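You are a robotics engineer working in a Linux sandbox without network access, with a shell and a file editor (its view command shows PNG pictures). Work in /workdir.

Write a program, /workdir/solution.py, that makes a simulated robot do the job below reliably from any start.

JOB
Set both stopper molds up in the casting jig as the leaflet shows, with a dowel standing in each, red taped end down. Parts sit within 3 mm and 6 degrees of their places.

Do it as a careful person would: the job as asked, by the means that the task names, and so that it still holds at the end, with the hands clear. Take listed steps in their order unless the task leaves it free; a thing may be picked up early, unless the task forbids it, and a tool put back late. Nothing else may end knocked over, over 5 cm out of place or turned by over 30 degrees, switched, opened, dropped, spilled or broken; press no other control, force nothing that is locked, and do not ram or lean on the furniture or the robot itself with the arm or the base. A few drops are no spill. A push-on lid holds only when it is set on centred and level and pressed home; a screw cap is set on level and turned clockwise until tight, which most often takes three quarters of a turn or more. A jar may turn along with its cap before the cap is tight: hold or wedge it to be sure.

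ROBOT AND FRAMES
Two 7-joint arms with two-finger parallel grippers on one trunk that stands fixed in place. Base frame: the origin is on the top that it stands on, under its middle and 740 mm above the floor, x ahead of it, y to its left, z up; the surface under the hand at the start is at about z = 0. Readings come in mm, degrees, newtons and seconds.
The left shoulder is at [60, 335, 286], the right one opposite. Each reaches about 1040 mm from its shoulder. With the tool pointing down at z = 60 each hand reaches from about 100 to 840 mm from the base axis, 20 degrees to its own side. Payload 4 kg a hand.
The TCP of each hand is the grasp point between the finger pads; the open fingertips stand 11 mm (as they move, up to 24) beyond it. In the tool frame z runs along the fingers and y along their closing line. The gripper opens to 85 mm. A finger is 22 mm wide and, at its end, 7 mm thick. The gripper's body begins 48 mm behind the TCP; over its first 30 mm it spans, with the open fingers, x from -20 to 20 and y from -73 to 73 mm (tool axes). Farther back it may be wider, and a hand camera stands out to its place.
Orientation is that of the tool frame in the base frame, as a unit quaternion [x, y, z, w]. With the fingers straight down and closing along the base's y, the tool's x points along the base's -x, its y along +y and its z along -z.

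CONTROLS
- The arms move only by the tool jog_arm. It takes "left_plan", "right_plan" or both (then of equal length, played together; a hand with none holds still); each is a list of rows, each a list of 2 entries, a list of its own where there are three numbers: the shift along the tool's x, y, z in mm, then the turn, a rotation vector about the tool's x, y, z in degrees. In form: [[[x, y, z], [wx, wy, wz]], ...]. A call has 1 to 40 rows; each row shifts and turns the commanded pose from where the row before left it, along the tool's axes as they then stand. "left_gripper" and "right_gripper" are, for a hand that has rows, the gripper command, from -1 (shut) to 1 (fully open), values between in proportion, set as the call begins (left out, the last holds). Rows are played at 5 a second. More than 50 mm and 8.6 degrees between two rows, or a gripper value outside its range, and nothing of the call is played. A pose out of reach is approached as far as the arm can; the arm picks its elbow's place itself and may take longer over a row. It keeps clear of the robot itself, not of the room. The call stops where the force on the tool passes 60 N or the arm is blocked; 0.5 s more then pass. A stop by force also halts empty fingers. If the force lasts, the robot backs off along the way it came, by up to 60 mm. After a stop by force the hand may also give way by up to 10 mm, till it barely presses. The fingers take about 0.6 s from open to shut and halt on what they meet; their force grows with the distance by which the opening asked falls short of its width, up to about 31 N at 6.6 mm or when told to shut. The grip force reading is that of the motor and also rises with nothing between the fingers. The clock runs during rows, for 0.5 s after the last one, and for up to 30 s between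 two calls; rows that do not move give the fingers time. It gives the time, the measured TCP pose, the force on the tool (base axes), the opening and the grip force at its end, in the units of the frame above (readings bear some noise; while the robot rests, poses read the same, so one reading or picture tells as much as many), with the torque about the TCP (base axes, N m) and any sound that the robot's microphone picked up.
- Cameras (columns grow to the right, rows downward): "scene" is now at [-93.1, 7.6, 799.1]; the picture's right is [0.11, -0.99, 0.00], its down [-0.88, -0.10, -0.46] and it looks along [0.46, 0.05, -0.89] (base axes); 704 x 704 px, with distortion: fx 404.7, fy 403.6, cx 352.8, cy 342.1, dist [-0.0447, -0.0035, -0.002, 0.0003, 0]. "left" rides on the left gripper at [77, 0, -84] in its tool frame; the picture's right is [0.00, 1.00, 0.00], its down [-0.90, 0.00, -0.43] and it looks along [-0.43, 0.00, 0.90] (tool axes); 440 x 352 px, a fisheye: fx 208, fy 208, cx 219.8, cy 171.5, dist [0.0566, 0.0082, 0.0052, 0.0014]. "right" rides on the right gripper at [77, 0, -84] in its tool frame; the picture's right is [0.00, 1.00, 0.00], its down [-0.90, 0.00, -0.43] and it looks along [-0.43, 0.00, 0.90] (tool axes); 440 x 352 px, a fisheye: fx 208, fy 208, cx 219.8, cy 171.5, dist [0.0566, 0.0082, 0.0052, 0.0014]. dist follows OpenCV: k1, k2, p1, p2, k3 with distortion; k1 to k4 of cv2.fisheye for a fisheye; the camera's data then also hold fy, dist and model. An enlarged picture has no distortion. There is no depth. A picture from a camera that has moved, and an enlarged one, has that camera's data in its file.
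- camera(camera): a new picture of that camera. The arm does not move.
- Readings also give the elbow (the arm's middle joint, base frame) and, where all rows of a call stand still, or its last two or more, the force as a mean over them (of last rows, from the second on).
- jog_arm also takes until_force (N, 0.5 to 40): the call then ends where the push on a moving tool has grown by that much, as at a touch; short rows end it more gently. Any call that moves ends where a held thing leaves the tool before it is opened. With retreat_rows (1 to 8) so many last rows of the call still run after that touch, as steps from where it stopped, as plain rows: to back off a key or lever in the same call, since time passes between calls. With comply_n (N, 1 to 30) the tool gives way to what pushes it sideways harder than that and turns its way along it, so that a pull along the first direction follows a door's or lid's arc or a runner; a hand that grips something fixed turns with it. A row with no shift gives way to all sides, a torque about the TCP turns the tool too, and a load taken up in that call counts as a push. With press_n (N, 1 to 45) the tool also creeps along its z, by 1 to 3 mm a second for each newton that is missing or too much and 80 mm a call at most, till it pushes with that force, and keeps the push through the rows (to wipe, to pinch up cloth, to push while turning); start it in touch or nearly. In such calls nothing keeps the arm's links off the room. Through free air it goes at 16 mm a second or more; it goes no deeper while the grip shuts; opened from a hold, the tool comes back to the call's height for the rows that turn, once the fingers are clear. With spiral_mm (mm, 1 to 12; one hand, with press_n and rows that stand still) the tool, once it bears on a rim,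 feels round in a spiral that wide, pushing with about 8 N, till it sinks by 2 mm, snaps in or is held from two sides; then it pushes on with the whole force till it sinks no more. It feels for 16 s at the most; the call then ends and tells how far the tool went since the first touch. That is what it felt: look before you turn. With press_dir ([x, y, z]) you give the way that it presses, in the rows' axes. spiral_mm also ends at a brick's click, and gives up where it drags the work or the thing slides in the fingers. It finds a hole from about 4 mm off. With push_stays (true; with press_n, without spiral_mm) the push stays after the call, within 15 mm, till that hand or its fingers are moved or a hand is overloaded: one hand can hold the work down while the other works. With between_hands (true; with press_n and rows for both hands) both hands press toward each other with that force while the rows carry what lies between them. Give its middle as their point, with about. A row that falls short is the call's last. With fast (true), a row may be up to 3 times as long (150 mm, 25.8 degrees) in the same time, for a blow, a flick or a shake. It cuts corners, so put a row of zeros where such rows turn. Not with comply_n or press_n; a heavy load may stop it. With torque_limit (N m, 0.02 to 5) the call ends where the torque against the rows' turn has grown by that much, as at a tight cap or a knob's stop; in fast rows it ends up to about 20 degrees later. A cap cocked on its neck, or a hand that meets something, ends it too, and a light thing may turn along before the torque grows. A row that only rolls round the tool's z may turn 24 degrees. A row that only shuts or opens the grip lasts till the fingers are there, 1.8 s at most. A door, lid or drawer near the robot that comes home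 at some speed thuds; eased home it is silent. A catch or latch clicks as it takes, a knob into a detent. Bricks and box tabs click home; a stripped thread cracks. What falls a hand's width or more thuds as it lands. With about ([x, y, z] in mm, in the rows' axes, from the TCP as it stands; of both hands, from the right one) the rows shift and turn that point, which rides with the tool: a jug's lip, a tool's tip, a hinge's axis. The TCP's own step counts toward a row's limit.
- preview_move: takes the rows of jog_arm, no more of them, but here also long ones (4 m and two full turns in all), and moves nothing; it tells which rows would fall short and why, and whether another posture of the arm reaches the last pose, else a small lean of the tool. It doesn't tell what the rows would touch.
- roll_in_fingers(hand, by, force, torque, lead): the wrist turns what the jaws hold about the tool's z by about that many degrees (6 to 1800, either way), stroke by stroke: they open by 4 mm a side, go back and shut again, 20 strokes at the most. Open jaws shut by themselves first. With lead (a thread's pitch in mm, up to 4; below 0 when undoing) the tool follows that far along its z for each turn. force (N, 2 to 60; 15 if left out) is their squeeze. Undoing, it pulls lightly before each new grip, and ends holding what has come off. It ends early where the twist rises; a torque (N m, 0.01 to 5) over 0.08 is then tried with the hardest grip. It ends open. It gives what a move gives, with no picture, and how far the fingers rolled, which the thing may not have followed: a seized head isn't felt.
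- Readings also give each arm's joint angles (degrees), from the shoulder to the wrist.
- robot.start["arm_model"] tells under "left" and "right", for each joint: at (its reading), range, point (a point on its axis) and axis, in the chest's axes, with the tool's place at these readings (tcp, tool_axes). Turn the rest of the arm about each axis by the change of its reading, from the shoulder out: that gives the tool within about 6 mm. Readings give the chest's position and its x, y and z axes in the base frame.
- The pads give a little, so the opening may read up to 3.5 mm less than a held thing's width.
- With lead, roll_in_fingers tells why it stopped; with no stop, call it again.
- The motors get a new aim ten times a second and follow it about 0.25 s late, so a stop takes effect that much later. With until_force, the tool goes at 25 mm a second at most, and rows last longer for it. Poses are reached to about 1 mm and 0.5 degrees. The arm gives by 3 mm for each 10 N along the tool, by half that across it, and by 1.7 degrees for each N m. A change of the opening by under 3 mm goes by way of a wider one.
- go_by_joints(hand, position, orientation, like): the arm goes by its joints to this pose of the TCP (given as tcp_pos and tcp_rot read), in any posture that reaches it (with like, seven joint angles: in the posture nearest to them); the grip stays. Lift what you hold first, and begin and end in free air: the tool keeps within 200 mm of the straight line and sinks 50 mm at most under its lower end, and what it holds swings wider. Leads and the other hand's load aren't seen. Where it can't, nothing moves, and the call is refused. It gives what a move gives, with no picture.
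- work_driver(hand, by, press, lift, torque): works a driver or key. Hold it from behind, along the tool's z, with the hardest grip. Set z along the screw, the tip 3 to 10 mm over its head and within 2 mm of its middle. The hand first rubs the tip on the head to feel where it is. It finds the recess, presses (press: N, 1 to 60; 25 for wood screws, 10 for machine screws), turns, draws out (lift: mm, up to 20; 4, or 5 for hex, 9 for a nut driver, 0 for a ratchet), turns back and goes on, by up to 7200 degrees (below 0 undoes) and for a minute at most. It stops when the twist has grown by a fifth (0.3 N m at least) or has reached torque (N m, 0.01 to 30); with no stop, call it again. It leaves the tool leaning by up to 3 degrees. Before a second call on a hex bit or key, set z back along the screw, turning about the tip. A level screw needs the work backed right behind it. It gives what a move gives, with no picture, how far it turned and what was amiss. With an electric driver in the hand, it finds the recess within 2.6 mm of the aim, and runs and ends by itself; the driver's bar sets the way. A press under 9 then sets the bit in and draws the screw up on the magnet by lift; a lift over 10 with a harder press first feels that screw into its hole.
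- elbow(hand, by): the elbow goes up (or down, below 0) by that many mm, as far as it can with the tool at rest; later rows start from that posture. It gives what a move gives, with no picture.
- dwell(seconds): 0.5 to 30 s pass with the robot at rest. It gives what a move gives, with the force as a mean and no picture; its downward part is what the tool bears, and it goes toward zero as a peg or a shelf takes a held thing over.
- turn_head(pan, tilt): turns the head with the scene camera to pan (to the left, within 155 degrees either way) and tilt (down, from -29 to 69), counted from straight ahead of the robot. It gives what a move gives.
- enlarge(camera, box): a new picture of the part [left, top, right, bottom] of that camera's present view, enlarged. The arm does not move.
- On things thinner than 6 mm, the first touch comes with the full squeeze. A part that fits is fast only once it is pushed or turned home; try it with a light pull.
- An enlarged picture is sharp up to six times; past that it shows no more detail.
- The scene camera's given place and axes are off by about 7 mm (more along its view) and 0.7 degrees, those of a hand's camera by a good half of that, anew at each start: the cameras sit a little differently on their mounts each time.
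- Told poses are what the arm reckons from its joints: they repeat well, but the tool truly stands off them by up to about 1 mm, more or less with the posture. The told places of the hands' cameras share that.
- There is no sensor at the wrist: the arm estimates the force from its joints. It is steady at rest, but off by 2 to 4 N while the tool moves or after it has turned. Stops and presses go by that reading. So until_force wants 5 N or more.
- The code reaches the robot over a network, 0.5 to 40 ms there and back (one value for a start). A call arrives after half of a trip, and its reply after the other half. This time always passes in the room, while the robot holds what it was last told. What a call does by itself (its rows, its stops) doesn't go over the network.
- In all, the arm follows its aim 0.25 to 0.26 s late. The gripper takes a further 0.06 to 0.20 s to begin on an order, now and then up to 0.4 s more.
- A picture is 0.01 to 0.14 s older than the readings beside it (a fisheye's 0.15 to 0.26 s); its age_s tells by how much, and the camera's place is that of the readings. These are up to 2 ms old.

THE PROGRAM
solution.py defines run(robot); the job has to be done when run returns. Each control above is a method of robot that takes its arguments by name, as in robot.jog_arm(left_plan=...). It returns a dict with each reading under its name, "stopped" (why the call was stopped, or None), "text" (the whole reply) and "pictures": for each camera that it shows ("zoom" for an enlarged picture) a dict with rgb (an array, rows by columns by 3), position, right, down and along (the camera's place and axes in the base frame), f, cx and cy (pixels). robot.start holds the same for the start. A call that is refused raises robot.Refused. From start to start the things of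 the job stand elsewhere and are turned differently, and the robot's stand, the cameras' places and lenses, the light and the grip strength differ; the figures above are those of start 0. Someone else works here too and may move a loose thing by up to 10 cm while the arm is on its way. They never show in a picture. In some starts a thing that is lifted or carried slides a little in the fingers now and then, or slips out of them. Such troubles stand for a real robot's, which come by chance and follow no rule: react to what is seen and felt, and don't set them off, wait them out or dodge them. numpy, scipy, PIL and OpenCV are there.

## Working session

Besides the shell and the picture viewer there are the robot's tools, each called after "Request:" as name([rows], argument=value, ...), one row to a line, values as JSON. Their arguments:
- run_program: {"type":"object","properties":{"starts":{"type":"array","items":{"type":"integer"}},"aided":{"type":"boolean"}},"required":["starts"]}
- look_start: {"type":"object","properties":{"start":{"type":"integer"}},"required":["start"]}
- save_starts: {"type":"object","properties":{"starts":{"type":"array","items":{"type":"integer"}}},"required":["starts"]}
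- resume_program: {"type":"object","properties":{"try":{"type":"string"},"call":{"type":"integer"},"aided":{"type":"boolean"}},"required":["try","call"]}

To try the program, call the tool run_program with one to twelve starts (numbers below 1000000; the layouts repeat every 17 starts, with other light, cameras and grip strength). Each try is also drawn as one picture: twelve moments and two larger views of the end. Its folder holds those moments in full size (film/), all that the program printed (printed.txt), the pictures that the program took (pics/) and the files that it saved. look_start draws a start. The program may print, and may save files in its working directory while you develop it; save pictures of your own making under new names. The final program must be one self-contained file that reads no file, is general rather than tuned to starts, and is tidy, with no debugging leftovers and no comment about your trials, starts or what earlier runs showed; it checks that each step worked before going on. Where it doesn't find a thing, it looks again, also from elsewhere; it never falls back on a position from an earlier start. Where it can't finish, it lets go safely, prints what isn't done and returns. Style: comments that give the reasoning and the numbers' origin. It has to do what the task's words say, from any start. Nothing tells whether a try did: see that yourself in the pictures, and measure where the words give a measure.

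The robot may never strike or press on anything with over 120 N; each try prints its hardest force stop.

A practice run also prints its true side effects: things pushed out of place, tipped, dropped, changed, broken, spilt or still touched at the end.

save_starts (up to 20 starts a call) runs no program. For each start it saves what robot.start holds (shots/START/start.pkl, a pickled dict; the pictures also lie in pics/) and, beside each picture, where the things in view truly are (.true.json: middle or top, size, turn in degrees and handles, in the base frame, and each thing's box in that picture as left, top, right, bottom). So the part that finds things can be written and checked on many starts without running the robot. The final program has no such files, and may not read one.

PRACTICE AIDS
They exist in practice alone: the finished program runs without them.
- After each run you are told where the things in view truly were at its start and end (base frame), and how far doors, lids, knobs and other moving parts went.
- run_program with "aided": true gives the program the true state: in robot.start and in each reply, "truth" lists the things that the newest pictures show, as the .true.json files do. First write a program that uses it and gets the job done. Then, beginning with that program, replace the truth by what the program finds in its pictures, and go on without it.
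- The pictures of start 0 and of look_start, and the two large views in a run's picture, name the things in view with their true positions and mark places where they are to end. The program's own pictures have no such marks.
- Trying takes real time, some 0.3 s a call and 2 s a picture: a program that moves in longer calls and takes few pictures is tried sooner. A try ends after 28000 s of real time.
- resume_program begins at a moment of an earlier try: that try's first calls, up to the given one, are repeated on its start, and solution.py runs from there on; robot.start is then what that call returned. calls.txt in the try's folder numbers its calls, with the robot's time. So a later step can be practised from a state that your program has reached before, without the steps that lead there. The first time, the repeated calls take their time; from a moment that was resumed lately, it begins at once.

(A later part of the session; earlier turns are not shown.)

```bash
cd /workdir && cat src/00_head.py src/50_arm.py src/60_world.py
```

```text
"""Sets two stopper molds up in the casting jig."""
import collections
import contextlib
import functools
import itertools
from dataclasses import dataclass

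import cv2
import numpy as np
from numpy.linalg import norm
from scipy import ndimage
from scipy.optimize import least_squares
from scipy.spatial import ConvexHull, cKDTree
from scipy.spatial.transform import Rotation


# ---------------------------------------------------------------------------
# The robot: its cameras and arms.
# ---------------------------------------------------------------------------

class Trouble(Exception):
    """A step did not work out; it may be tried again after a fresh look."""


class Impasse(Exception):
    """The job cannot go on."""


# The hand camera's place in the tool frame, from the robot's description.
HAND_CAMERA = pose((77, 0, -84), (turn(y=-25.5) @ turn(z=90))[:3, :3])
OPEN = 85.0
EASY_REACH = 400.0      # so far from its base an arm is neither stretched nor folded up, at any height
LINK_BALL = 56 * unit(corners(*[(-1, 0, 1)] * 3))      # swept from joint to joint, it holds an arm's link


def pointing_down(x, y, z, yaw):
    """The tool straight down; at yaw 0 it closes along y with its camera on the robot's side."""
    return shift(x, y, z) @ turn(z=yaw) @ turn(y=180)


class Camera:
    def __init__(self, robot, name, arms):
        self.robot, self.name, self.arms = robot, name, arms
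        self.lens = robot.start["pictures"][name]
        self.size = np.array(self.lens["rgb"].shape[1::-1])
        self.told = np.eye(4)           # its pose as the robot tells it
        self.correction = np.eye(4)     # from there to its true pose
        self.grey = np.ones(3)          # the colour in which it shows the table
        self.balance(self.lens["rgb"].reshape(-1, 3).astype(float))

    def balance(self, colours):
        pale = colours[np.ptp(colours, axis=1) < 0.25 * colours.max(1)]
        if len(pale) > 100:
            self.grey = np.median(pale / pale.mean(1, keepdims=True), axis=0) * np.median(pale)

    def enlarge(self, box):
        picture = self.robot.enlarge(camera=self.name, box=[int(b) for b in box])["pictures"]["zoom"]
        if self.name == "scene":
            axes = np.c_[picture["right"], picture["down"], picture["along"]]
            self.told = pose(picture["position"], Rotation.from_matrix(axes).as_matrix())
        return View(picture, self)

    def wide(self, points=None):
        """All that it sees, or all round the points.  The bare table in it sets the white balance."""
        view = self.enlarge([0, 0, *self.size]) if points is None else self.frame(points)
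        table = carry(inverse(view.pose), corners(range(100, 500, 8), range(-450, 450, 8), [0]))
        table = table[view.shows(table)]
        if len(table):
            self.balance(sample(view.rgb, view.pixels(table)[None])[0])
        return view

    def frame(self, points, margin=8.0):
        return self.enlarge(self.box(points, margin))

    def box(self, points, margin):
        """The part of its picture that holds these points (base frame) and `margin` mm round them."""
        lens = self.lens
        points = carry(inverse(self.told @ self.correction), points)
        points = (points[:, None] + corners(span(2 * margin), span(2 * margin), [0])).reshape(1, -1, 3)
        points[..., 2] = points[..., 2].clip(20)
        matrix = np.array([[lens["f"], 0, lens["cx"]], [0, lens["fy"], lens["cy"]], [0, 0, 1]])
        project = cv2.fisheye.projectPoints if lens["model"] == "fisheye" else cv2.projectPoints
        uv = project(points, np.zeros(3), np.zeros(3), matrix, np.array(lens["dist"], float))[0]
        low, high = (np.clip(end(uv.reshape(-1, 2), axis=0), 0, self.size) for end in (np.min, np.max))
        # More than six times enlarged, a picture only grows blurred.
        extent = np.maximum(high - low, self.size[0] / 6)
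        low = np.clip((low + high - extent) / 2, 0, self.size - extent)
        return np.r_[low, low + extent]

    def calibrate(self, seen, jig, doubt):
        """Sets the correction for which the sightings of the jig agree.

        Each is the camera's told pose and the jig's corners in its frame.  Gives the jig's pose,
        which may have been off by `doubt` mm, and the misfit left (mm).  The cameras' spreads
        are those of the robot's description.
        """
        spread = np.array([7, 7, 10, 0.7, 0.7, 0.7]) * (1 if self.name == "scene" else 0.6)

        def jig_at(u):
            return jig.moved(doubt * np.array([u[6], u[7], 0, 0, 0, u[8] / 15]))

        def misfit(u):
            # The points of one sighting share an error of about 0.3 mm: together they count as one.
            return np.concatenate([u] + [
                (carry(told @ nudge(u[:6] * spread), points) - jig_at(u).points).ravel() / 0.3 / len(points) ** 0.5
                for told, points in seen])

        best = least_squares(misfit, np.zeros(9))
        self.correction = nudge(best.x[:6] * spread)
        return jig_at(best.x).pose, 0.3 * norm(best.fun[9:]) / max(len(seen), 1) ** 0.5


class Linkage:
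    """An arm with its third joint at 0: the elbow then stands straight above the line from
    shoulder to wrist, well clear of the table, and the joint angles have a closed form."""

    def __init__(self, model, chest):
        axes, points, T = [], [], chest
        for axis, point, angle in zip(model["axis"], model["point"], model["at"]):
            axes.append(T[:3, :3] @ axis)
            points.append(carry(T, point))
            T = T @ shift(*point) @ turn(*-angle * unit(np.array(axis))) @ shift(*-np.array(point))
        # With all readings at 0 the arm points straight up, and each axis lies along y or z.
        self.signs = np.sign(np.sum(axes, axis=1))
        self.shoulder = np.r_[points[0][:2], points[1][2]]
        self.upper, self.fore = points[3][2] - points[1][2], points[5][2] - points[3][2]
        self.aside = points[5][1] - points[0][1]
        tool = T @ pose(model["tcp"], np.transpose(model["tool_axes"]))
        self.tool = shift(z=tool[2, 3] - points[5][2]) @ turn(z=heading(tool[:3, 0]))
        self.limits = np.array(model["range"], float)

    def frames(self, q):
        """The poses of elbow, wrist and tool."""
        a = q * self.signs
        elbow = shift(*self.shoulder) @ turn(z=a[0]) @ turn(y=a[1]) @ shift(0, self.aside, self.upper)
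        wrist = elbow @ turn(y=a[3]) @ shift(z=self.fore)
        return elbow, wrist, wrist @ turn(z=a[4]) @ turn(y=a[5]) @ turn(z=a[6]) @ self.tool

    def postures(self, T):
        """The two sets of joint angles (wrist bent either way) that come nearest to the tool pose."""
        goal = T @ inverse(self.tool)
        v = goal[:3, 3] - self.shoulder
        out = np.sqrt(max(v[0] ** 2 + v[1] ** 2 - self.aside ** 2, 1))
        cosine = (out ** 2 + v[2] ** 2 - self.upper ** 2 - self.fore ** 2) / (2 * self.upper * self.fore)
        bend = np.arccos(np.clip(cosine, -1, 1))
        lean = heading([v[2], out]) - heading([self.upper + self.fore * np.cos(bend), self.fore * np.sin(bend)])
        a = np.array([heading(v) - heading([out, self.aside]), lean, 0, np.degrees(bend), 0, 0, 0])
        rest = inverse(self.frames(a * self.signs)[1]) @ goal
        found = []
        for way in (1, -1):
            a[4] = heading(way * rest[:2, 2])
            a[5] = way * heading([rest[2, 2], norm(rest[:2, 2])])
            a[6] = heading((turn(y=-a[5]) @ turn(z=-a[4]) @ rest)[:3, 0])
            found.append(a * self.signs)
        return found

    def allows(self, q):
        """Whether the joints keep some room; the elbow needs little, as the pose alone sets it."""
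        room = np.array([40, 5, 0, 1, 10, 4, 10])
        return bool(np.all((q > self.limits[:, 0] + room) & (q < self.limits[:, 1] - room)) and q[3] > 20)

    def cloud(self, q):
        """Points all round the upper arm and the forearm."""
        elbow, wrist, _ = self.frames(q)
        axis = np.r_[np.linspace(self.shoulder, elbow[:3, 3], 9), np.linspace(elbow[:3, 3], wrist[:3, 3], 9)]
        return (axis[:, None] + LINK_BALL).reshape(-1, 3)


class Arm:
    # A row may shift by 50 mm and turn by 8.6 degrees, or roll by 24 if it does nothing else.
    ROW_MM, ROW_DEGREES, ROWS = 48.0, 8.3, 40

    def __init__(self, robot, side, arms):
        self.robot, self.side = robot, side
        start = robot.start
        chest = pose(start["chest position"], np.transpose(start["chest axes"]))
        self.linkage = Linkage(start["arm_model"][side], chest)
        self.camera = Camera(robot, side, arms)
        self.note(start)
        self.aim = self.tcp             # the commanded pose, as far as it is known
        self.opening = OPEN
        # Out to its own side and above all that stands about, the arm hides the least from the head.
        self.outward = np.sign(self.linkage.shoulder[1])
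        self.rest = pointing_down(150, 790 * self.outward, 380, 150 * self.outward)

    def note(self, reply):
        self.reply = reply
        self.tcp = pose(self.read("tcp_pos"), Rotation.from_quat(self.read("tcp_rot")).as_matrix())
        self.gap = float(self.read("finger_gap"))
        self.camera.told = self.tcp @ HAND_CAMERA

    def read(self, name):
        return np.array(self.reply[f"{self.side}_{name}"], float)

    def body(self):
        """The hand and the links as they stand now."""
        joints = [self.linkage.shoulder * [1, 1, 0], self.linkage.shoulder, self.read("elbow"),
                  (self.tcp @ inverse(self.linkage.tool))[:3, 3]]
        links = Shape("arm", None, [Solid(np.r_[a + LINK_BALL, b + LINK_BALL]) for a, b in chain(joints)], [])
        return [Thing(hand(round(self.gap)), self.tcp), Thing(links, np.eye(4))]

    def rows(self, poses, mm, degrees):
        """Rows of at most that size which lead from the present aim through the poses."""
        steps = [inverse(a) @ b for a, b in chain([self.aim] + between([self.aim] + poses, mm, degrees))]
        return [[step[:3, 3].tolist(), rotvec(step).tolist()] for step in steps]

    def jog(self, poses, speed=240.0, **options):
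        """Goes through the poses at up to `speed` mm/s.  Gives why it was stopped, or None."""
        rows = self.rows(poses, min(speed / 5, self.ROW_MM), self.ROW_DEGREES)
        for first in range(0, len(rows), self.ROWS):
            self.note(self.robot.jog_arm(**{f"{self.side}_plan": rows[first:first + self.ROWS],
                                            f"{self.side}_gripper": 2 * self.opening / OPEN - 1}, **options))
            if self.reply["stopped"]:
                # After a stop the robot takes the place where it stands as its aim.
                self.aim = self.tcp
                return self.reply["stopped"]
        mm, degrees = apart(poses[-1], self.tcp)
        # Rows count from the aim, so the least error in its turn grows to millimetres on a long way.
        # Beyond the arm's own scatter, the reading tells the aim better than the reckoning does.
        self.aim = self.tcp if mm > 1.8 or degrees > 0.8 else poses[-1]
        return "it fell short" if mm > 20 or degrees > 8 else None

    def can_follow(self, poses):
        rows = self.rows(poses, 1000, 120)
        try:
            return "fall short" not in self.robot.preview_move(**{f"{self.side}_plan": rows})["text"]
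        except self.robot.Refused:
            return False

    def swing(self, begin, goal):
        """Poses along an even turn of all joints, which keeps each of them within its range.

        The arc is cut off where it would lead farther ahead than needed, toward the room's wall.
        """
        q0, q1 = self.linkage.postures(begin)[0], self.linkage.postures(goal)[0]
        # With its elbow elsewhere, the real arm may stand where the last joint here has wrapped.
        actual = self.read("joint angles")
        q0[6] = actual[6] + wrap(q0[6] - actual[6])
        count = int(np.abs(q1 - q0).max() / 20) + 1
        poses = [self.linkage.frames(q)[2] for q in np.linspace(q0, q1, count + 1)[1:-1]]
        farthest = max(begin[0, 3], goal[0, 3], self.linkage.shoulder[0] + EASY_REACH)
        return [shift(x=min(farthest - T[0, 3], 0)) @ T for T in poses] + [goal]

    def grip(self, opening):
        """Sets the fingers; a single row that stands still lasts until they are there."""
        self.opening = min(opening, OPEN)
        self.jog([self.aim])

    def by_joints(self, goal):
        """Goes to the goal in the posture that the plans reckon with.  Gives whether it could."""
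        try:
            self.note(self.robot.go_by_joints(
                hand=self.side, position=goal[:3, 3].tolist(), like=self.linkage.postures(goal)[0].tolist(),
                orientation=Rotation.from_matrix(goal[:3, :3]).as_quat().tolist()))
        except self.robot.Refused:
            return False
        self.aim = self.tcp if self.reply["stopped"] else goal
        return not self.reply["stopped"]

    def raise_elbow(self):
        """The elbow drifts aside as the arm moves; the plans reckon with it at its highest."""
        highest = self.linkage.frames(self.linkage.postures(self.tcp)[0])[0][2, 3]
        for _ in range(3):
            if self.read("elbow")[2] < highest - 15:
                self.note(self.robot.elbow(hand=self.side, by=200))

    def settle(self):
        """A picture is up to 0.26 s older than its readings, so the arm has to stand that long."""
        self.note(self.robot.dwell(seconds=0.5))


# ---------------------------------------------------------------------------
# What is known of the table.
# ---------------------------------------------------------------------------

FAR = 25.0                  # clearances beyond this are all alike
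AT_ITS_PLACE = (2.4, 5.0)   # mm and degrees: the 3 and 6 that the job allows, less what a measurement errs


def clearance(points, things):
    """How near the points come to the things; below 0, how deep they reach into them."""
    nearest = FAR
    low, high = points.min(0) - FAR, points.max(0) + FAR
    for thing in things:
        shape, extent = thing.shape, np.abs(thing.pose[:3, :3]) @ thing.shape.size / 2
        if np.any(thing.middle - extent > high) or np.any(thing.middle + extent < low):
            continue
        local = carry(inverse(thing.pose), points)
        local = local[(np.abs(local - shape.middle) < shape.size / 2 + max(nearest, 0)).all(1)]
        if len(local):
            nearest = min(nearest, *[solid.distance(local).min() for solid in shape.solids])
    return nearest


class Clutter:
    """Whatever else stands about: each coloured patch in the head's view that nothing known explains,
    taken for the tallest thing that it may show."""

    def __init__(self, view, known):
        self.view = view
        self.coloured = grown(view.likeness("not green") > 0.6, 1)
        self.unexplained = self.coloured.copy()
        self.dowels = []
        self.explain(known)

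    def explain(self, things):
        view = self.view
        self.unexplained &= ~grown(view.mask([t for t in things if t.shape is not DOWEL]), 4)
        self.dowels += [t for t in things if t.shape is DOWEL]
        # A dowel is too thin to explain a patch that it lies on, so the patch grows back under it.
        strange = ndimage.binary_opening(self.unexplained & ~grown(view.mask(self.dowels), 2), np.ones((4, 4)))
        strange = grown(strange, 5) & self.unexplained
        # A column counts from the table up for as long as it appears within colour.
        columns = corners(range(0, 720, 5), range(-750, 750, 5), [0])[:, None] + corners([0], [0], range(0, 210, 7))
        uv = view.pixels(carry(inverse(view.pose), columns)).round().clip(0, view.size - 1)
        u, v = np.moveaxis(uv.astype(int), 2, 0)
        self.tree = cKDTree(columns[np.logical_and.accumulate(self.coloured[v, u], 1) & strange[v, u][:, :1]])

    def clearance(self, points):
        # The columns' points lie 5 to 7 mm apart, so the thing itself may be 4 mm nearer.
        return self.tree.query(points, distance_upper_bound=FAR)[0].min() - 4


class Table:
    def __init__(self, arms):
        self.arms = arms
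        self.fixed = [Thing(TRUNK, np.eye(4))]
        self.off_limits = []    # room that the arms keep out of, whatever stands in it
        self.bases = {arm: Thing(ARM_BASE, shift(*arm.linkage.shoulder[:2])) for arm in arms}
        self.jig = self.rack = self.clutter = None
        self.loose = []
        self.placed = {}        # for each step that is done, its part
        self.lost = []          # parts that have to be looked for, where they were last

    def things(self, *without):
        return [t for t in self.fixed + self.loose + list(self.placed.values()) if t not in without]

    def missing(self, shape):
        return sum(step.shape is shape for step in STEPS) - sum(t.shape is shape for t in self.things())

    def to_do(self):
        return [step for step in STEPS if step not in self.placed]

    def add(self, part):
        """Takes note of a part that was seen.  If it sits at a place, that step is done."""
        alike = [t for t in self.lost if t.shape is part.shape]
        if alike:
            old = min(alike, key=lambda t: norm(t.middle - part.middle))
            self.lost.remove(old)
            if near(part, old, 8, 8):
                # It has not moved after all, and a plan made for it still holds.
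                old.pose, part = aligned(part, old), old
        step = next((s for s in STEPS if near(part, self.place(s), *AT_ITS_PLACE)), None)
        if step:
            self.placed[step] = part
        else:
            self.loose.append(part)
        if self.clutter:
            self.clutter.explain([part])

    def lose(self, part):
        self.loose = [t for t in self.loose if t is not part]
        self.placed = {step: t for step, t in self.placed.items() if t is not part}
        self.lost = [t for t in self.lost if t is not part] + [part]

    def has_room_for(self, part):
        """Whether it reaches into nothing, give or take the 4 mm by which places may be off."""
        # The solids leave out the bores for the dowels.
        bored = (BAR, RACK) if part.shape is DOWEL and abs(part.pose[2, 2]) > 0.95 else ()
        others = [t for t in self.things(part) + self.off_limits if t.shape not in bored]
        return (clearance(carry(part.pose, part.shape.cloud), others) > -4
                and not any(near(part, other, 8, 181) for other in others))

    def room(self, cloud, poses, *without):
        """How near the cloud comes, in these poses, to anything but the table's top."""
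        things = self.things(*without) + self.off_limits + [b for b in self.bases.values() if b not in without]
        clouds = [carry(T, cloud) for T in poses]
        return min([clearance(c, things) for c in clouds] + [self.clutter.clearance(c) for c in clouds if self.clutter])

    def reaches(self, arm, *poses):
        """Whether the arm's joints allow the poses, with its links clear of all that is known."""
        postures = (arm.linkage.postures(T)[0] for T in poses)
        return all(arm.linkage.allows(q) and self.room(arm.linkage.cloud(q), [np.eye(4)], self.bases[arm]) > 15
                   for q in postures)

    def place(self, step):
        """The part of that step as it is to end.  A dowel follows the bar, which has some play."""
        T = self.jig.pose @ step.place
        for bar in [t for t in self.placed.values() if t.shape is BAR and step.shape is DOWEL]:
            bores = carry(bar.pose, corners(span(2 * MOLD_X), [0], [BAR_HEIGHT / 2]))
            T[:2, 3] = min(bores[:, :2], key=lambda bore: norm(bore - T[:2, 3]))
        return Thing(step.shape, T)
```

```bash
cd /workdir && cat lg.sh; ls; ls -d tries/* runs/* 2>/dev/null | tail -8
```

```text
#!/bin/bash
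# lg.sh start from to [width]: log lines of the latest run of that start between two call numbers
d=$(ls -d /workdir/runs/*_start$1 | tail -1); [[ $1 == *_* ]] && d=/workdir/runs/$1
awk -v a=$2 -v b=$3 '/^[0-9]+s #/{n=substr($2,2)+0} n>=a&&n<=b' $d/log.txt | cut -c1-${4:-200}
build.sh
cl.py
exp
lg.sh
mont.py
pics
runs
shots
solution.py
src
start0
sub.py
runs/028_start7
runs/028_start9
runs/029_start52
runs/029_start55
runs/029_start56
runs/029_start61
runs/029_start63
runs/029_start66
```

```bash
cd /workdir && cat src/65_plan.py
```

```text
# ---------------------------------------------------------------------------
# The leaflet's steps, and how to take hold of a part for one of them.
# ---------------------------------------------------------------------------

@dataclass(eq=False)
class Step:
    name: str
    shape: Shape
    place: np.ndarray   # the part's pose in the jig's frame, whose y points away from the robot
    entry: float        # how far above its place it meets what it has to fit into
    clear: float        # and how far above it is clear of all its neighbours
    snug: float = 0.0   # how far it is then pushed back, to leave the next part all the play


def leaflet_steps():
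    depth, mold_top = JIG_TOP - JIG_FLOOR, JIG_FLOOR + HALF_TOP
    bar, floor = JIG_FLOOR + SHOULDER, JIG_FLOOR + HALF_FLOOR

    def both(name, shape, x, place, entry, clear=0, snug=0):
        return [Step(f"{side} {name}", shape, shift(s * x) @ place, entry, max(entry, clear), snug)
                for s, side in zip(SIDES, ("left", "right"))]

    return [*both("rear mold half", HALF, MOLD_X, shift(0, 10.7, JIG_FLOOR) @ turn(z=180), depth, snug=1.8),
            *both("front mold half", HALF, MOLD_X, shift(0, -10.6, JIG_FLOOR), depth, HALF_TOP),
            Step("collar", COLLAR, shift(z=JIG_TOP), mold_top - JIG_TOP, mold_top - JIG_TOP),
            *both("upright", UPRIGHT, UPRIGHT_X, shift(z=JIG_FLOOR), depth),
            Step("bridge bar", BAR, shift(z=bar), TENON_TOP - SHOULDER, TENON_TOP - SHOULDER),
            *both("dowel", DOWEL, MOLD_X, shift(z=floor), bar + BAR_HEIGHT - floor)]


STEPS = leaflet_steps()

# Where the pads may bear on each part: a point between them, the axis along which they close,
# and a cost.  The first is the natural one; the others serve for a part that has fallen over.
GRIPS = {
    COLLAR: [((x, 0, 10), 1, abs(x) / 10) for x in (0, -25, 25)] + [((0, y, 10), 2, 4) for y in (-15, 15)],
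    HALF: [((0, -3, 34), 0, 0), ((0, 2, 30), 0, 2)] + [((s * 19, 0, 34), 1, 4) for s in SIDES],
    BAR: [((x, 0, 10), axis, abs(x) / 10) for axis in (1, 2) for x in (0, -25, 25, -70, 70)],
    UPRIGHT: [((0, 0, z), axis, (78 - z) / 12 + (axis == 0) / 2) for axis in (1, 0) for z in (78, 50)],
    DOWEL: [((0, 0, z), 1, cost) for z, cost in ((140, 0), (162, 2), (85, 2), (20, 3))],
}
RELEASE = 10.0      # by how much the fingers open to let a part go


@dataclass(eq=False)
class Grasp:
    tool: np.ndarray    # the tool's pose in the part's frame
    width: float
    cost: float


@functools.lru_cache(maxsize=None)
def grasps(shape):
    """All ways to hold the shape: round each grip in steps of 15 degrees, deeper or less, or aside."""
    found = []
    for point, axis, cost in GRIPS[shape]:
        width = shape.size[axis]
        closing = (turn(z=90), np.eye(4), turn(x=90))[axis]
        # On a plate 20 mm thick the fingertips stay 3 mm short of its underside.
        deepest = 7 if shape in (COLLAR, BAR) else 13
        asides = (0, -4, 4) + (-10, 10) * (shape is DOWEL)
        for angle, less, aside, flip in itertools.product(range(0, 360, 15), (0, 4, 9.8), asides, (0, 180)):
            tool = (shift(*point) @ closing @ turn(y=angle)
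                    @ shift(aside, 0, deepest - less - fingertip(width)) @ turn(z=flip))
            found += [Grasp(roll @ tool, width, cost + less / 4 + abs(aside) / 6)
                      for roll in (shape.symmetries[:6] if shape is DOWEL else [np.eye(4)])]
    return found


@dataclass
class Plan:
    arm: Arm
    part: Thing
    grasp: Grasp
    opening: float
    lift: np.ndarray    # the shift that takes the part up
    goal: np.ndarray    # the part's pose in the end
    cost: float

    @property
    def ends(self):
        return self.part.pose @ self.grasp.tool, self.goal @ self.grasp.tool


@dataclass
class Drag:
    arm: Arm
    part: Thing
    touch: np.ndarray   # the tool's pose as its tip comes down on the part
    way: np.ndarray


def lean(T):
    """The tool's angle from straight down."""
    return np.degrees(np.arccos(np.clip(-T[..., 2, 2], -1, 1)))


def stretch(arm, point):
    """How far the point is from the arm's most comfortable reach."""
    return abs(norm((point - arm.linkage.shoulder)[..., :2], axis=-1) - EASY_REACH)


def raised(arm, T, rise):
    """The pose so much higher: straight up if the arm reaches there, else at a slant toward its base."""
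    inward = unit((arm.linkage.shoulder - T[:3, 3])[:2])
    poses = [shift(*slant * rise * inward, rise) @ T for slant in (0, 0.4, 0.8)]
    return next((P for P in poses if arm.linkage.allows(arm.linkage.postures(P)[0])), poses[0])


def ways_to_right(part):
    """Lists of attitudes in which to set a part down so that it is handier than now, the best list first."""
    shape = part.shape
    lists = [shape.rests[:1]]
    if shape in (COLLAR, BAR):
        # Held by its faces, a plate cannot be laid flat; let go at 40 degrees, it settles flat.
        tipped = [turn(x=s * 40) @ shape.rests[0] for s in SIDES]
        lists.append([shift(z=-carry(T, shape.points)[:, 2].min()) @ T for T in tipped])
    # What stands on its head has to be laid on its side first.
    uprightness = max((part.pose @ s)[2, 2] for s in shape.symmetries)
    lists.append([rest for rest in shape.rests[1:] if rest[2, 2] > max(uprightness - 0.5, -0.5)])
    # Of the poses that are all the same for the shape, take the one that needs the least tipping.
    return [[max((rest @ s for s in shape.symmetries), key=lambda T: T[2, :3] @ part.pose[2, :3]) for rest in rests]
            for rests in lists if rests]


def above_table(T, grasp):
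    """Whether the fingertips stay 2 mm above the table; to get round a dowel they have to go lower."""
    return carry(T, hand(round(grasp.width)).points)[:, 2].min() > (0.5 if grasp.width < 10 else 2)


class Planner:
    """Chooses part, arm and grasp: as upright as can be, and with room round the hand at both ends."""

    LOOK, HIGH = 70.0, 140.0    # how far back from the grasp the hand takes its close and its wide look

    def __init__(self, table):
        self.table = table
        self.failures = []      # (arm, tool pose) at either end of each plan that went wrong

    def pick_up(self, arm, part, grasp):
        """(cost, opening, lift) of taking the part so, or None."""
        table, T, shut = self.table, part.pose @ grasp.tool, hand(round(grasp.width))
        way_in = [T @ shift(z=-back) for back in (0, 25, self.LOOK)]
        # A tenth of the hand's points is enough to rule most grasps out quickly.
        if not (above_table(T, grasp) and table.room(shut.cloud[::10], [T], part) > 2.5 and table.reaches(arm, *way_in)):
            return None
        choices = []
        for slack in (10, 5):
            opening = round(grasp.width + 2 * slack)
            cloud = hand(opening).cloud
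            room = table.room(cloud, way_in, part)
            if room > 2.5 and min(clearance(carry(W, cloud), [part]) for W in way_in[:2]) > 3:
                choices.append((0.4 * max(0, 14 - room) + 0.2 * (10 - slack), opening))
            if room > 14:
                break
        if choices:
            held = np.r_[shut.cloud, carry(inverse(grasp.tool), part.shape.cloud)]
            # It may touch a neighbour where it stands, but has to come no nearer on the way up.
            least = min(3, table.room(held, [T], part)) - 1.5
            for way in (np.array([0, 0, 1.0]), -T[:3, 2]):
                way_up = [shift(*way * far) @ T for far in (12, 25, 40, 55)]
                if way[2] > 0.3 and table.reaches(arm, way_up[-1]) and table.room(held, way_up, part) > least:
                    return (*min(choices), 40 * way)
        return None

    def put_down(self, arm, part, grasp, goal, clear):
        """The cost of bringing the part to its goal in that grasp, or None."""
        T, shut = goal @ grasp.tool, hand(round(grasp.width))
        way_in, way_out = [shift(z=clear + 25) @ T, shift(z=clear / 2) @ T, T], [T, T @ shift(z=-self.LOOK)]
        if not (above_table(T, grasp) and self.table.room(shut.cloud[::10], [T], part) > 1.5
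                and self.table.reaches(arm, *way_in, *way_out)):
            return None
        room = self.table.room(shut.cloud, way_in, part)
        if room > 1.5:
            room = min(room, self.table.room(hand(round(grasp.width + RELEASE)).cloud, way_out, part))
        return 0.2 * max(0, 8 - room) if room > 1.5 else None

    def open_spots(self, part):
        """Three spots on bare table, not far from the part, which a hand reaches from many sides."""
        table, cloud, rated, found = self.table, hand(OPEN).cloud[::15], [], []
        for spot in corners(range(170, 540, 40), range(-380, 390, 40), [0]):
            if table.room(np.r_[arc(20, 10), arc(45, 10)], [shift(*spot)], part) > 15:
                leaning = [pointing_down(*spot[:2], 50, yaw) @ turn(y=-45) for yaw in range(0, 360, 45)]
                sides = sum(table.room(cloud, [T], part) > 10 and any(table.reaches(arm, T) for arm in table.arms)
                            for T in leaning)
                rated.append((norm(spot - part.middle) / 200 - sides, spot))
        for _, spot in sorted(rated, key=lambda entry: entry[0]):
            if all(norm(spot - other) > 70 for other in found):
                found.append(spot)
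        return found[:3]

    def free_places(self, part, spots, rests):
        """New poses for the part, with its grip over one of the spots and room all round."""
        shape = part.shape
        poses = [shift(*spot) @ turn(z=yaw) @ shift(*-carry(rest, GRIPS[shape][0][0])[:2]) @ rest
                 for spot in spots for rest in rests for yaw in range(0, 360, 45)]
        return [T for T in poses if self.table.room(shape.cloud, [T], part) > 15 and not near(part, Thing(shape, T), 30, 30)]

    def failed(self, arm, T):
        """How often something went wrong with the tool near that pose."""
        return sum(a is arm and np.less(apart(T, other), (30, 40)).all() for a, other in self.failures)

    def plan(self, part, goals, clear, favourite):
        """The cheapest plan that brings the part to one of the goals, or None."""
        arms, holds = self.table.arms, grasps(part.shape)
        holds = [g for g in holds if lean(part.pose @ g.tool) < 92 and above_table(part.pose @ g.tool, g)]
        if not (holds and goals):
            return None
        tools = np.array([grasp.tool for grasp in holds])
        ends = part.pose @ tools, np.array(goals)[:, None] @ tools
        # The square shares a quarter turn evenly between both ends.
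        awkward = [g.cost for g in holds] + sum(lean(T) / 20 + (lean(T) / 30) ** 2 for T in ends)
        # From less than 30 degrees above it, the hand's camera cannot tell where over its goal a part is.
        awkward += 4 * (0.5 - ends[1][..., 2, :3] @ unit(HAND_CAMERA[:3, 3])).clip(0)
        awkward[lean(ends[1]) > 92] = np.inf
        costs = np.array([awkward + sum((stretch(arm, T[..., :3, 3]) / 200) ** 2 for T in ends)
                          + 0.5 * (arm is not favourite) for arm in arms])

        @functools.lru_cache(maxsize=None)
        def pick_up(arm, grasp):
            return self.failed(arm, part.pose @ grasp.tool) < 2 and self.pick_up(arm, part, grasp)

        best = None
        for a, g, h in zip(*np.unravel_index(np.argsort(costs, axis=None, kind="stable"), costs.shape)):
            cost, arm, goal, grasp = costs[a, g, h], arms[a], goals[g], holds[h]
            # The slow checks only add to a cost; a little more is not worth going through all options.
            if cost + 1.5 >= (best.cost if best else np.inf):
                break
            last = self.put_down(arm, part, grasp, goal, clear) if pick_up(arm, grasp) else None
            if last is not None:
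                first, opening, lift = pick_up(arm, grasp)
                plan = Plan(arm, part, grasp, opening, lift, goal, cost + first + last)
                plan.cost += sum(self.failed(arm, end) for end in plan.ends)
                if not best or plan.cost < best.cost:
                    best = plan
        return best

    def drag(self, part):
        """How shut fingers can press on the part and draw it to where its grip has more room, or None."""
        table, shape = self.table, part.shape
        cloud = carry(part.pose, shape.cloud)
        grip = cloud[norm(shape.cloud - GRIPS[shape][0][0], axis=1) < 15 + np.median(shape.size) / 2]
        # Room is needed for the fingers at the grip, for lifting, and for the open hand's body above.
        needs = (1, grip), (0.5, cloud + [0, 0, 50]), (0.3, arc(75, 110, *grip.mean(0)[:2]))
        top = max(cloud, key=lambda point: point[2] - norm((point - part.middle)[:2]))
        along = heading(part.pose[:3, np.argmax(shape.size * norm(part.pose[:2, :3], axis=0))])

        def cost(way):
            reach = min(stretch(arm, part.middle + way) for arm in table.arms)
            room = sum(weight * table.room(points, [shift(*way)], part) for weight, points in needs)
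            return norm(way) / 30 + (reach / 100) ** 2 - room

        # Drawn sideways, a dowel would roll out from under the fingers.
        ways = [way for far in (30, 60, 100, 150, 200, 270)
                for way in arc(far, 0, angles=along + np.arange(0, 360, 180 if shape is DOWEL else 30))]
        tip = ring(span(22), span(14), fingertip(0))
        touches = []
        for tilt, aside, yaw in itertools.product((0, 25, 50), (0, -4.5, 4.5), range(0, 360, 45)):
            T = pointing_down(0, 0, 0, along + yaw) @ turn(y=-tilt)
            lowest = carry(T, tip)[carry(T, tip)[:, 2] < carry(T, tip)[:, 2].min() + 0.1].mean(0)
            touches.append(shift(*top - lowest) @ T @ shift(y=aside))
        least = min(3, table.room(cloud, [np.eye(4)], part)) - 2
        for way in sorted((way for way in ways if cost(way) < cost(np.zeros(3)) - 2), key=cost):
            path = between([np.eye(4), shift(*way)], mm=15)
            if table.room(cloud, path, part) > least:
                for T, arm in itertools.product(touches, sorted(table.arms, key=lambda arm: stretch(arm, top))):
                    poses = [T @ shift(z=-self.LOOK), T] + [S @ T for S in path]
                    if (self.failed(arm, T) < 2 and table.reaches(arm, poses[0], T, poses[-1])
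                            and all(table.room(hand(0).cloud, [P], part) > 1 for P in poses)):
                        return Drag(arm, part, T, way)
        return None

    def routes(self, arm, goal, load):
        """Ways up, across and down to the goal that keep clear of all things, the best first.

        load is what the hand holds, in the tool frame.
        """
        cloud = hand(round(arm.gap if load else max(arm.gap, arm.opening))).cloud
        if load:
            cloud = np.r_[cloud, carry(load.pose, load.shape.cloud)]
        ends = arm.aim, goal

        def clear(poses, room, margin):
            # Where the way begins or ends in a narrow place, the margin builds up from there.
            limits = [(end[:3, 3], room(end) - 1.5) for end in ends]
            return all(room(T) >= min(margin, *[r + 0.1 * norm((T[:3, 3] - p)[:2]) for p, r in limits])
                       for T in between([arm.aim] + poses))

        def from_things(T):
            return min(self.table.room(cloud, [T]), carry(T, cloud)[:, 2].min())

        def from_strays(T):
            return clearance(carry(T, cloud), strays)

        # Someone may have moved a loose part by 10 cm since it was seen.
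        strays = [Thing(Shape("", None, [post(100 + norm(t.shape.size[:2]) / 2, (0, t.points[:, 2].max()))], []),
                        shift(*t.middle[:2])) for t in self.table.loose + self.table.lost if t.shape is not DOWEL]
        # A level way is preferred to a slanting one, which passes lower over what may have gone unseen.
        rises = sorted(itertools.product((0, 20, 45, 75, 110, 150, 200, 260), repeat=2),
                       key=lambda rise: sum(rise) + 2 * abs(arm.aim[2, 3] + rise[0] - goal[2, 3] - rise[1]))
        for margin, wary in ((22, True), (22, False), (8, False)):
            for first, last in rises:
                begin, end = raised(arm, arm.aim, first), raised(arm, goal, last)
                route = [begin] * (first > 0) + arm.swing(begin, end) + [goal]
                if (self.table.reaches(arm, *route[:-1])
                        and (not wary or clear(route, from_strays, 8)) and clear(route, from_things, margin)):
                    yield route
```

```bash
cd /workdir && cat src/70_eyes.py; cat exp/log.py; cat exp/sab.py; cat /tmp/cfg.py
```

```text
# ---------------------------------------------------------------------------
# Looking: what the cameras add to what is known.
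# ---------------------------------------------------------------------------

def laid_flat(thing):
    """The thing exactly as it would rest on the table, or None if it is over 3 mm or degrees off that."""
    shape, T = thing.shape, thing.pose
    if shape is DOWEL:
        T = T @ turn(z=heading(T[2, :2]))
    for rest in (rest @ s for rest in shape.rests for s in shape.symmetries):
        level = shift(*thing.middle[:2]) @ turn(z=heading((T @ inverse(rest))[:3, 0])) @ rest
        if abs((carry(level, shape.middle) - thing.middle)[2]) < 3 and apart(level, T)[1] < 3:
            return Thing(shape, level)
    return None


def check(views, thing, others, reach=10):
    """Fits a loose thing anew.  The table, if it lies on it, tells more of its height than a picture."""
    flat = laid_flat(thing)
    seen = refine(views, flat or thing, others, LYING_FLAT if flat else ANYHOW, reach)
    if thing.shape is DOWEL and abs(thing.pose[2, 2]) < 0.95:
        # The fingers have half a millimetre to spare over the table, and have to close level.
        seen.thing.pose = seen.thing.pose @ turn(z=heading(seen.thing.pose[2, :2]))
        seen.thing = laid_flat(seen.thing) or seen.thing
    return seen


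def lengthwise(thing, *shifts):
    """The thing shifted along its length: a long part keeps most of its outline so."""
    return [thing.moved(np.r_[mm * thing.length_axis, 0, 0, 0]) for mm in shifts]


def right_way_round(views, sighting, others):
    """Tries the turns of a part that are easily mistaken for each other; the edges within the outline
    tell them apart.  Turns that look the same score within a tenth of each other."""
    rivals = [check(views, t, others, 6) for t in look_alikes(sighting.thing)]
    rivals = [sighting] + [rival for rival in rivals if rival.thing.points[:, 2].min() > -3]
    scores = np.array([rival.merit * rival.filled * explained(rival.scene) ** 3 for rival in rivals])
    possible = scores >= 0.75 * scores.max()
    chosen = sighting if possible[0] else rivals[np.argmax(scores)]
    chosen.mistakable = possible.sum() > 1
    return chosen


class Eyes:
    def __init__(self, robot, table):
        self.table = table
        self.head = Camera(robot, "scene", table.arms)

    def kit_box(self):
        """Where in the head's picture the kit is laid out.  It is kept, so that pictures can be compared."""
        return self.head.box(corners((50, 620), span(1080), [0]), 8)

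    # ----- Things that rest on the table -----

    def candidates(self, view, shape, most):
        """For the patches most like that shape within the arms' reach: a close picture, and the best fit in it."""
        spread, reach = ((20, 20, 0.1, 0.1, 0.1, 10), 40) if shape is LEAFLET else (LYING_FLAT, 10)
        for poses in guess(view, shape, self.table.things())[:most]:
            if norm(poses[0].middle[:2]) < 1050:
                close = [view if shape is LEAFLET else view.camera.frame(poses[0].points, margin=20)]
                yield close, best_of(refine(close, t, self.table.things(), spread, reach) for t in poses)

    def find_fixtures(self, view, shape, wanted):
        """Takes note of up to so many things of that shape, which stay where they are, and gives them."""
        table, found = self.table, []
        for close, seen in self.candidates(view, shape, wanted + 2):
            # On so large a thing the camera's own error shows, so the judging allows for it.
            judged = refine(close, seen.thing, table.things(), (5, 5, 10, 0.7, 0.7, 1), 12)
            log('  candidate', seen, judged)
            if judged.good and table.has_room_for(seen.thing):
                table.fixed.append(seen.thing)
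                found.append(seen.thing)
            if len(found) == wanted:
                break
        return found

    def see_jig(self, camera):
        """A sighting of the jig by which to calibrate the camera, or None."""
        jig = self.table.jig
        view, others = camera.frame(jig.points, margin=45), [t for t in self.table.fixed if t.shape is TRUNK]
        for poses in guess(view, JIG, others)[:1]:
            seen = refine([view], poses[0], others, (5, 5, 6, 0.4, 0.4, 3), 14)
            seen = refine([view], seen.thing, others, (2, 2, 4, 0.3, 0.3, 1), 5)
            log('jig', seen)
            if seen.likely and seen.evidence > 100:
                return view.told, carry(inverse(view.pose) @ aligned(seen.thing, jig), JIG.points)
        return None

    def find_parts(self, view):
        """Looks on the table for all the parts that are missing."""
        table = self.table
        for shape in (shape for shape in PARTS if table.missing(shape) > 0):
            for close, seen in self.candidates(view, shape, table.missing(shape) + 2):
                if seen.likely and seen.evidence > 30:
                    seen = right_way_round(close, check(close, seen.thing, table.things(), 4), table.things())
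                    if seen.sure and table.has_room_for(seen.thing):
                        table.add(seen.thing)
                log('  candidate', seen)
                if not table.missing(shape):
                    break

    def confirm(self, view, part):
        """A sighting of the part about where it is thought to be, or None."""
        rivals = [t for t in lengthwise(part, -20, 20) if abs((t.middle - part.middle)[2]) < 10]
        seen = best_of(check([view], t, self.table.things(part)) for t in [part] + rivals)
        log('  confirm', part, seen)
        return seen if seen.likely and near(seen.thing, part, 8, 8) else None

    def review(self, view, parts):
        """Checks on those of the loose parts that the picture should show; in doubt, in a closer one."""
        gone = [part for part in parts if shows_most(view, part, self.table.things(part))
                and not (self.confirm(view, part) or self.confirm(view.camera.frame(part.points, 30), part))]
        for part in gone:
            log('  doubtful', part)
            self.table.lose(part)

    def seems_gone(self, views, part):
        """A part in the jig has its outline hidden by its neighbours, or mirrors their colour; never both."""
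        seen = refine(views, part, self.table.things(part), (1, 1, 1, 1.5, 1.5, 1), 5)
        log('  placed', seen, mismatch(seen.thing, part))
        return seen.quality + seen.filled < 1.1 or seen.evidence < 10

    def recover(self, view):
        """Looks for missing parts where they were last, and for dowels in their rack."""
        table = self.table
        racked = [Thing(DOWEL, table.rack.pose @ hole) for hole in RACK_HOLES if table.rack]
        for part in table.lost + racked:
            others = table.things()
            if table.missing(part.shape) > 0 and table.has_room_for(part) and shows_most(view, part, others, 0.3):
                close = view.camera.frame(part.points, 25)
                seen = self.confirm(close, part)
                seen = seen and right_way_round([close], seen, others)
                if seen and seen.good and not seen.mistakable:
                    table.add(seen.thing)

    def look_at(self, arm, part):
        """A close look from the hand at a part that lies about."""
        views, others = [arm.camera.frame(part.points, margin=12)], self.table.things(part)
        return right_way_round(views, check(views, part, others), others)

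    def traces(self, view, shape, earlier=None):
        """The spots where a shape's colour shows unexplained; with an earlier view, those that changed since."""
        evidence = colour_evidence(view, shape.colour, self.table.things())
        mask = evidence > 0.5
        if earlier:
            # Grain, once blurred, stays below a third of this.
            changed = norm(cv2.GaussianBlur(view.rgb - earlier.rgb, (0, 0), 1), axis=2) > 15
            mask = (evidence > 0.6 * DOUBTFUL) & changed
        mask = ndimage.binary_opening(mask, np.ones((2, 2)))
        return [view.at_height(uv, 20) for _, uv, _ in patches(view, shape, mask)]

    def find_anyhow(self, views, shape, spot):
        """Looks near the spot for a part that may lie or lean any way, in views from several sides."""
        table, others = self.table, self.table.things()
        guesses = [t for t in table.lost + [table.place(step) for step in STEPS] if t.shape is shape]
        for view in views[1:]:
            guesses += [t for poses in guess(view, shape, others)[:2] for t in poses]
        sightings = [check(views, t, others) for t in guesses if norm(t.middle - spot) < 200 and table.has_room_for(t)]
        for thing in guess_anyhow(views, shape, spot, others):
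            thing = refine(views, thing, others, (3, 3, 3, 9, 9, 9), 8).thing
            sightings.append(check(views, thing, others, 5))
        if sightings:
            # The outline of a long part tells little of how it is rolled about its length.
            lead = best_of(sightings).thing
            for roll in range(15, 180, 15) if shape in (BAR, UPRIGHT, COLLAR) else ():
                rolled = lead.moved(np.r_[0, 0, 0, roll * lead.length_axis])
                sightings.append(check(views, refine(views, rolled, others, (4, 4, 4, 5, 5, 5), 8).thing, others, 5))
            best = best_of(right_way_round(views, seen, others) for seen in best_three(sightings))
            best = check(views, best.thing, others, 4)
            log('  anyhow', best)
            if best.good and table.has_room_for(best.thing):
                table.add(best.thing)

    # ----- Parts at the jig -----

    def jig_views(self, arm, part, place):
        """The hand's and the head's pictures of a part and its place, their anchors and all else."""
        table = self.table
        anchors = [table.jig] + [t for t in table.placed.values() if t.shape is BAR and part.shape is DOWEL]
        views = [camera.frame(np.r_[part.points, place.points], margin=16) for camera in (arm.camera, self.head)]
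        return views, anchors, table.things(part, *anchors)

    def in_hand(self, arm, part, place):
        """Where a held part is.  It may have slid or tipped between the pads, so the fit sets out
        from poses all over that range, which lie closer together than it reaches."""
        views, anchors, others = self.jig_views(arm, part, place)
        pads = arm.tcp @ shift(z=10)

        def fit(thing):
            return refine(views, thing, others, (2, 2, 2, 1.5, 1.5, 1.5), 4, anchors)

        def best_from(tips, downs, along):
            slides = [shift(z=-down) @ pads @ shift(x) @ turn(y=tip) @ inverse(pads)
                      for down in downs for x in (0, -8, 8) for tip in tips]
            rough = [refine(views[:1], Thing(part.shape, S @ part.pose), others + anchors, (3, 3, 3, 2, 2, 2), 7)
                     for S in slides]
            best = best_of(fit(s.thing) for s in best_three(rough))
            # The hand's own view may not show the part's ends.
            shifts = [s * mm for mm in np.arange(8, along + 1, 8) for s in SIDES]
            return best_of([best] + [fit(t) for t in lengthwise(best.thing, *shifts)])

        def rather(slid):
            # A poor view allows many poses, and most often the part has not slid.
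            return slid if slid.merit > 1.15 * seen.merit else seen

        seen = fit(part)
        seen = rather(best_from((0, -7, 7), (0, -8, 8, 16), 16))
        if not (seen.sure and near(seen.thing, part, 4, 4)):
            seen = rather(best_from(range(-63, 64, 9), (0, 11, 22, 33, 44), 0.4 * part.shape.size.max()))
        return seen

    def in_place(self, arm, place):
        """Looks whether a part sits at that place, and takes note of it if so."""
        views, anchors, others = self.jig_views(arm, place, place)
        # Standing on the rim instead, it would show many of the same edges.
        seen = best_of(refine(views, place.moved([0, 0, z, 0, 0, 0]), others, (2, 2, 2, 2, 2, 2), 5, anchors)
                       for z in (0, 7, 14))
        log('in place?', seen, mismatch(seen.thing, place))
        if seen.likely and near(seen.thing, place, *AT_ITS_PLACE):
            self.table.add(seen.thing)




# ---- development logging (not part of the final program) ----
import time as _time, traceback as _tb, pickle as _pickle
_LOG = open('log.txt', 'w'); _CLOCK = [0.0, 0]; _TRUTH = {}
def _fmt(a):
    if isinstance(a, Thing): return f"<{a.shape.name} {_fmt(a.middle)} yaw {heading(a.pose[:3,0]):.1f} up {_fmt(a.pose[2,:3])}>"
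    if isinstance(a, Sighting): return f"{_fmt(a.thing)} q{a.quality:.2f} f{a.filled:.2f} e{a.evidence:.0f}{'?' * int(a.mistakable)}"
    if isinstance(a, Plan): T=a.part.pose@a.grasp.tool; return f"Plan({a.arm.side} {_fmt(a.part)} tcp {_fmt(T[:3,3])} lean {lean(T):.0f}/{lean(a.goal@a.grasp.tool):.0f} cam {heading(T[:3,0]):.0f}/{heading((a.goal@a.grasp.tool)[:3,0]):.0f} w {a.grasp.width:.0f} gc {a.grasp.cost:.1f} open {a.opening} cost {a.cost:.1f})"
    if isinstance(a, Drag): return f'Drag({a.arm.side} {_fmt(a.part)} {_fmt(a.touch)} {_fmt(a.way)})'
    if isinstance(a, (Shape, Step)): return a.name
    if isinstance(a, Arm): return a.side
    if isinstance(a, View): return f"pic{a.number}"
    if isinstance(a, Camera): return a.name
    if isinstance(a, np.ndarray) and a.shape == (4, 4): return f"T({_fmt(a[:3,3])} cam {heading(a[:3,0]):.0f} lean {lean(a):.0f})"
    if isinstance(a, np.ndarray) and a.ndim > 1: return f"arr{a.shape}"
    if isinstance(a, (np.ndarray, list, tuple)): return '[' + ' '.join(map(_fmt, a)) + ']'
    if isinstance(a, (float, np.floating)): return f"{a:.2f}".rstrip('0').rstrip('.') if abs(a) < 20 else f"{a:.1f}"
    return str(a)
def log(*a): print(f"{_CLOCK[0]:.0f}s #{_CLOCK[1]}", *map(_fmt, a), file=_LOG, flush=True)
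def _trace(cls, name, args=True):
    f = getattr(cls, name, None)
    if f is None: return
    def g(self, *a, **k):
        t = _time.process_time()
        if args == 'enter': log('>', name, *a)
        try: r = f(self, *a, **k)
        except Trouble as e: log('!', name, repr(e)); raise
        if name == 'find' and a[2] == 0: return r
        if args != 'enter' or r is not None: log(name, *(a if args is True else ()), '->', r, f"({_time.process_time()-t:.1f})")
        return r
    setattr(cls, name, g)
for _n in ('find_fixtures',): _trace(Eyes, _n)
for _n in ('look_at', 'in_hand'): _trace(Eyes, _n, False)
for _n in ( 'survey', 'calibrate', 'travel', 'set_down', 'attempt', 'inspect', 'search', 'put_aside', 'park'): _trace(Job, _n, 'enter')
_trace(Job, 'choose', False)
_cal = Camera.calibrate
def _cal2(self, s, jig, doubt):
    r = _cal(self, s, jig, doubt); log('calibrated', self.name, difference(self.correction, np.eye(4)), r[0][:3, 3], heading(r[0][:3, 0]), 'misfit', r[1]); return r
Camera.calibrate = _cal2
_enl = Camera.enlarge; _JOB = []
def _enl2(self, box):
    v = _enl(self, box); v.number = _CLOCK[1]; job = _JOB[0]
    things = [(t.shape.name, t.pose) for t in job.table.things() + ([job.held()] if job.load else [])]
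    _pickle.dump(dict(rgb=cv2.imencode('.png', v.rgb.astype(np.uint8))[1], f=v.f, cx=v.centre[0], cy=v.centre[1], told=v.told, correction=self.correction, grey=self.grey, name=self.name,
                      things=things, hands=[(a.gap, a.tcp) for a in job.arms]), open(f'v{v.number}.pkl', 'wb'))
    return v
Camera.enlarge = _enl2
_init = Job.__init__
def _init2(self, robot): _init(self, robot); _JOB.append(self)
Job.__init__ = _init2
class _Spy:
    def __init__(s, r): s._r = r; s.start = r.start; s.Refused = r.Refused
    def __getattr__(s, n):
        def f(**k):
            try: r = getattr(s._r, n)(**k)
            except s.Refused as e: log('REFUSED', n, str(e)[:200]); raise
            _CLOCK[0] = r.get('time_s', _CLOCK[0]); _CLOCK[1] += 1
            with open('calls.log', 'a') as o: print(_CLOCK[1], n, {a: (len(b) if 'plan' in a else b) for a, b in k.items()}, r['text'].replace('\n', ' | '), file=o)
            if n == 'preview_move' and 'fall short' in r['text']: log('preview', r['text'][:250].replace('\n', ' '))
            if r.get('stopped') and 'until_force' not in k: log('STOPPED', r['stopped'])
            for key in r:
                if 'sound' in key or 'heard' in key: log('SOUND', r[key])
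            if r.get('truth'):
                with open('truth.log', 'a') as o: print(_CLOCK[1], _CLOCK[0], [(t['name'], t['centre'], t['yaw'], t['tilt']) for t in (r['truth']['things'] if isinstance(r['truth'], dict) else r['truth']) if 'centre' in t], file=o)
            return r
        return f
_run = run
def run(robot):
    try: _run(_Spy(robot))
    except Exception: log(_tb.format_exc()); print('EXC', _tb.format_exc()[-300:])
    log('end', _time.process_time())


# ---- development only: lets parts fall on purpose, to practise the recovery ----
_jog = Arm.jog; _SAB = {}
def _jog2(self, poses, speed=240.0, **options):
    job = _JOB[0]
    if 'rng' not in _SAB: _SAB['rng'] = np.random.default_rng(int(abs(self.robot.start['pictures']['scene']['f']) * 1000)); _SAB['left'] = dict(SABOTAGE)
    rng = _SAB['rng']
    if job.load and job.arm is self and not options:
        if _SAB.get('load') is not job.load:
            _SAB['load'] = job.load; name = job.load.shape.name; _SAB['at'] = None
            if rng.random() < _SAB['left'].get(name, 0): _SAB['at'] = 1
            _SAB['left'][name] = _SAB['left'].get(name, 0) - (1 if _SAB['at'] is not None else 0)
        if _SAB['at'] is not None:
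            _SAB['at'] -= 1
            if _SAB['at'] < 0:
                _SAB['at'] = None
                way = between([self.aim] + poses, 8, 4); k = int(rng.integers(len(way) // 2 if len(way) < 8 else 1, len(way)))
                _jog(self, way[:k], speed); self.opening = job.width + 14
                d = unit(np.r_[rng.normal(size=2), 0])
                _jog(self, [shift(*d * 8) @ self.aim], 240); _jog(self, [shift(z=25) @ self.aim @ shift(z=-35)], 150); self.opening = 0; _jog(self, [self.aim], 100)
                log('SABOTAGE', job.load.shape, self.tcp, self.gap)
                return 'the held thing left the tool'
    return _jog(self, poses, speed, **options)
Arm.jog = _jog2
SABOTAGE={'dowel':.6,'collar':.7,'bridge bar':.7,'upright':.6,'mold half':.5}
```

```bash
cd /workdir && for s in 55 56 61 63; do echo == $s; cat runs/029_start$s/printed.txt | cut -c1-160; done
```

```text
== 55
left front mold half: the part left the fingers
collar: the part left the fingers
collar: the part left the fingers
left upright: the part left the fingers
right upright: the part left the fingers
left dowel: the part left the fingers
All ten parts are seen at their places.
== 56
left rear mold half: the part left the fingers
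collar: the part left the fingers
collar: the part left the fingers
left upright: the part left the fingers
right upright: the arm was stopped (it fell short)
right upright: the arm was stopped (it fell short)
All ten parts are seen at their places.
== 61
right rear mold half: the part left the fingers
collar: the part left the fingers
left upright: the part left the fingers
left dowel: the part left the fingers
left dowel: the part is not where the hand expected it
right dowel: there is no clear way for the arm
All ten parts are seen at their places.
== 63
left front mold half: the part left the fingers
collar: the part left the fingers
left upright: the part left the fingers
bridge bar: the part left the fingers
right dowel: the part left the fingers
All ten parts are seen at their places.
```

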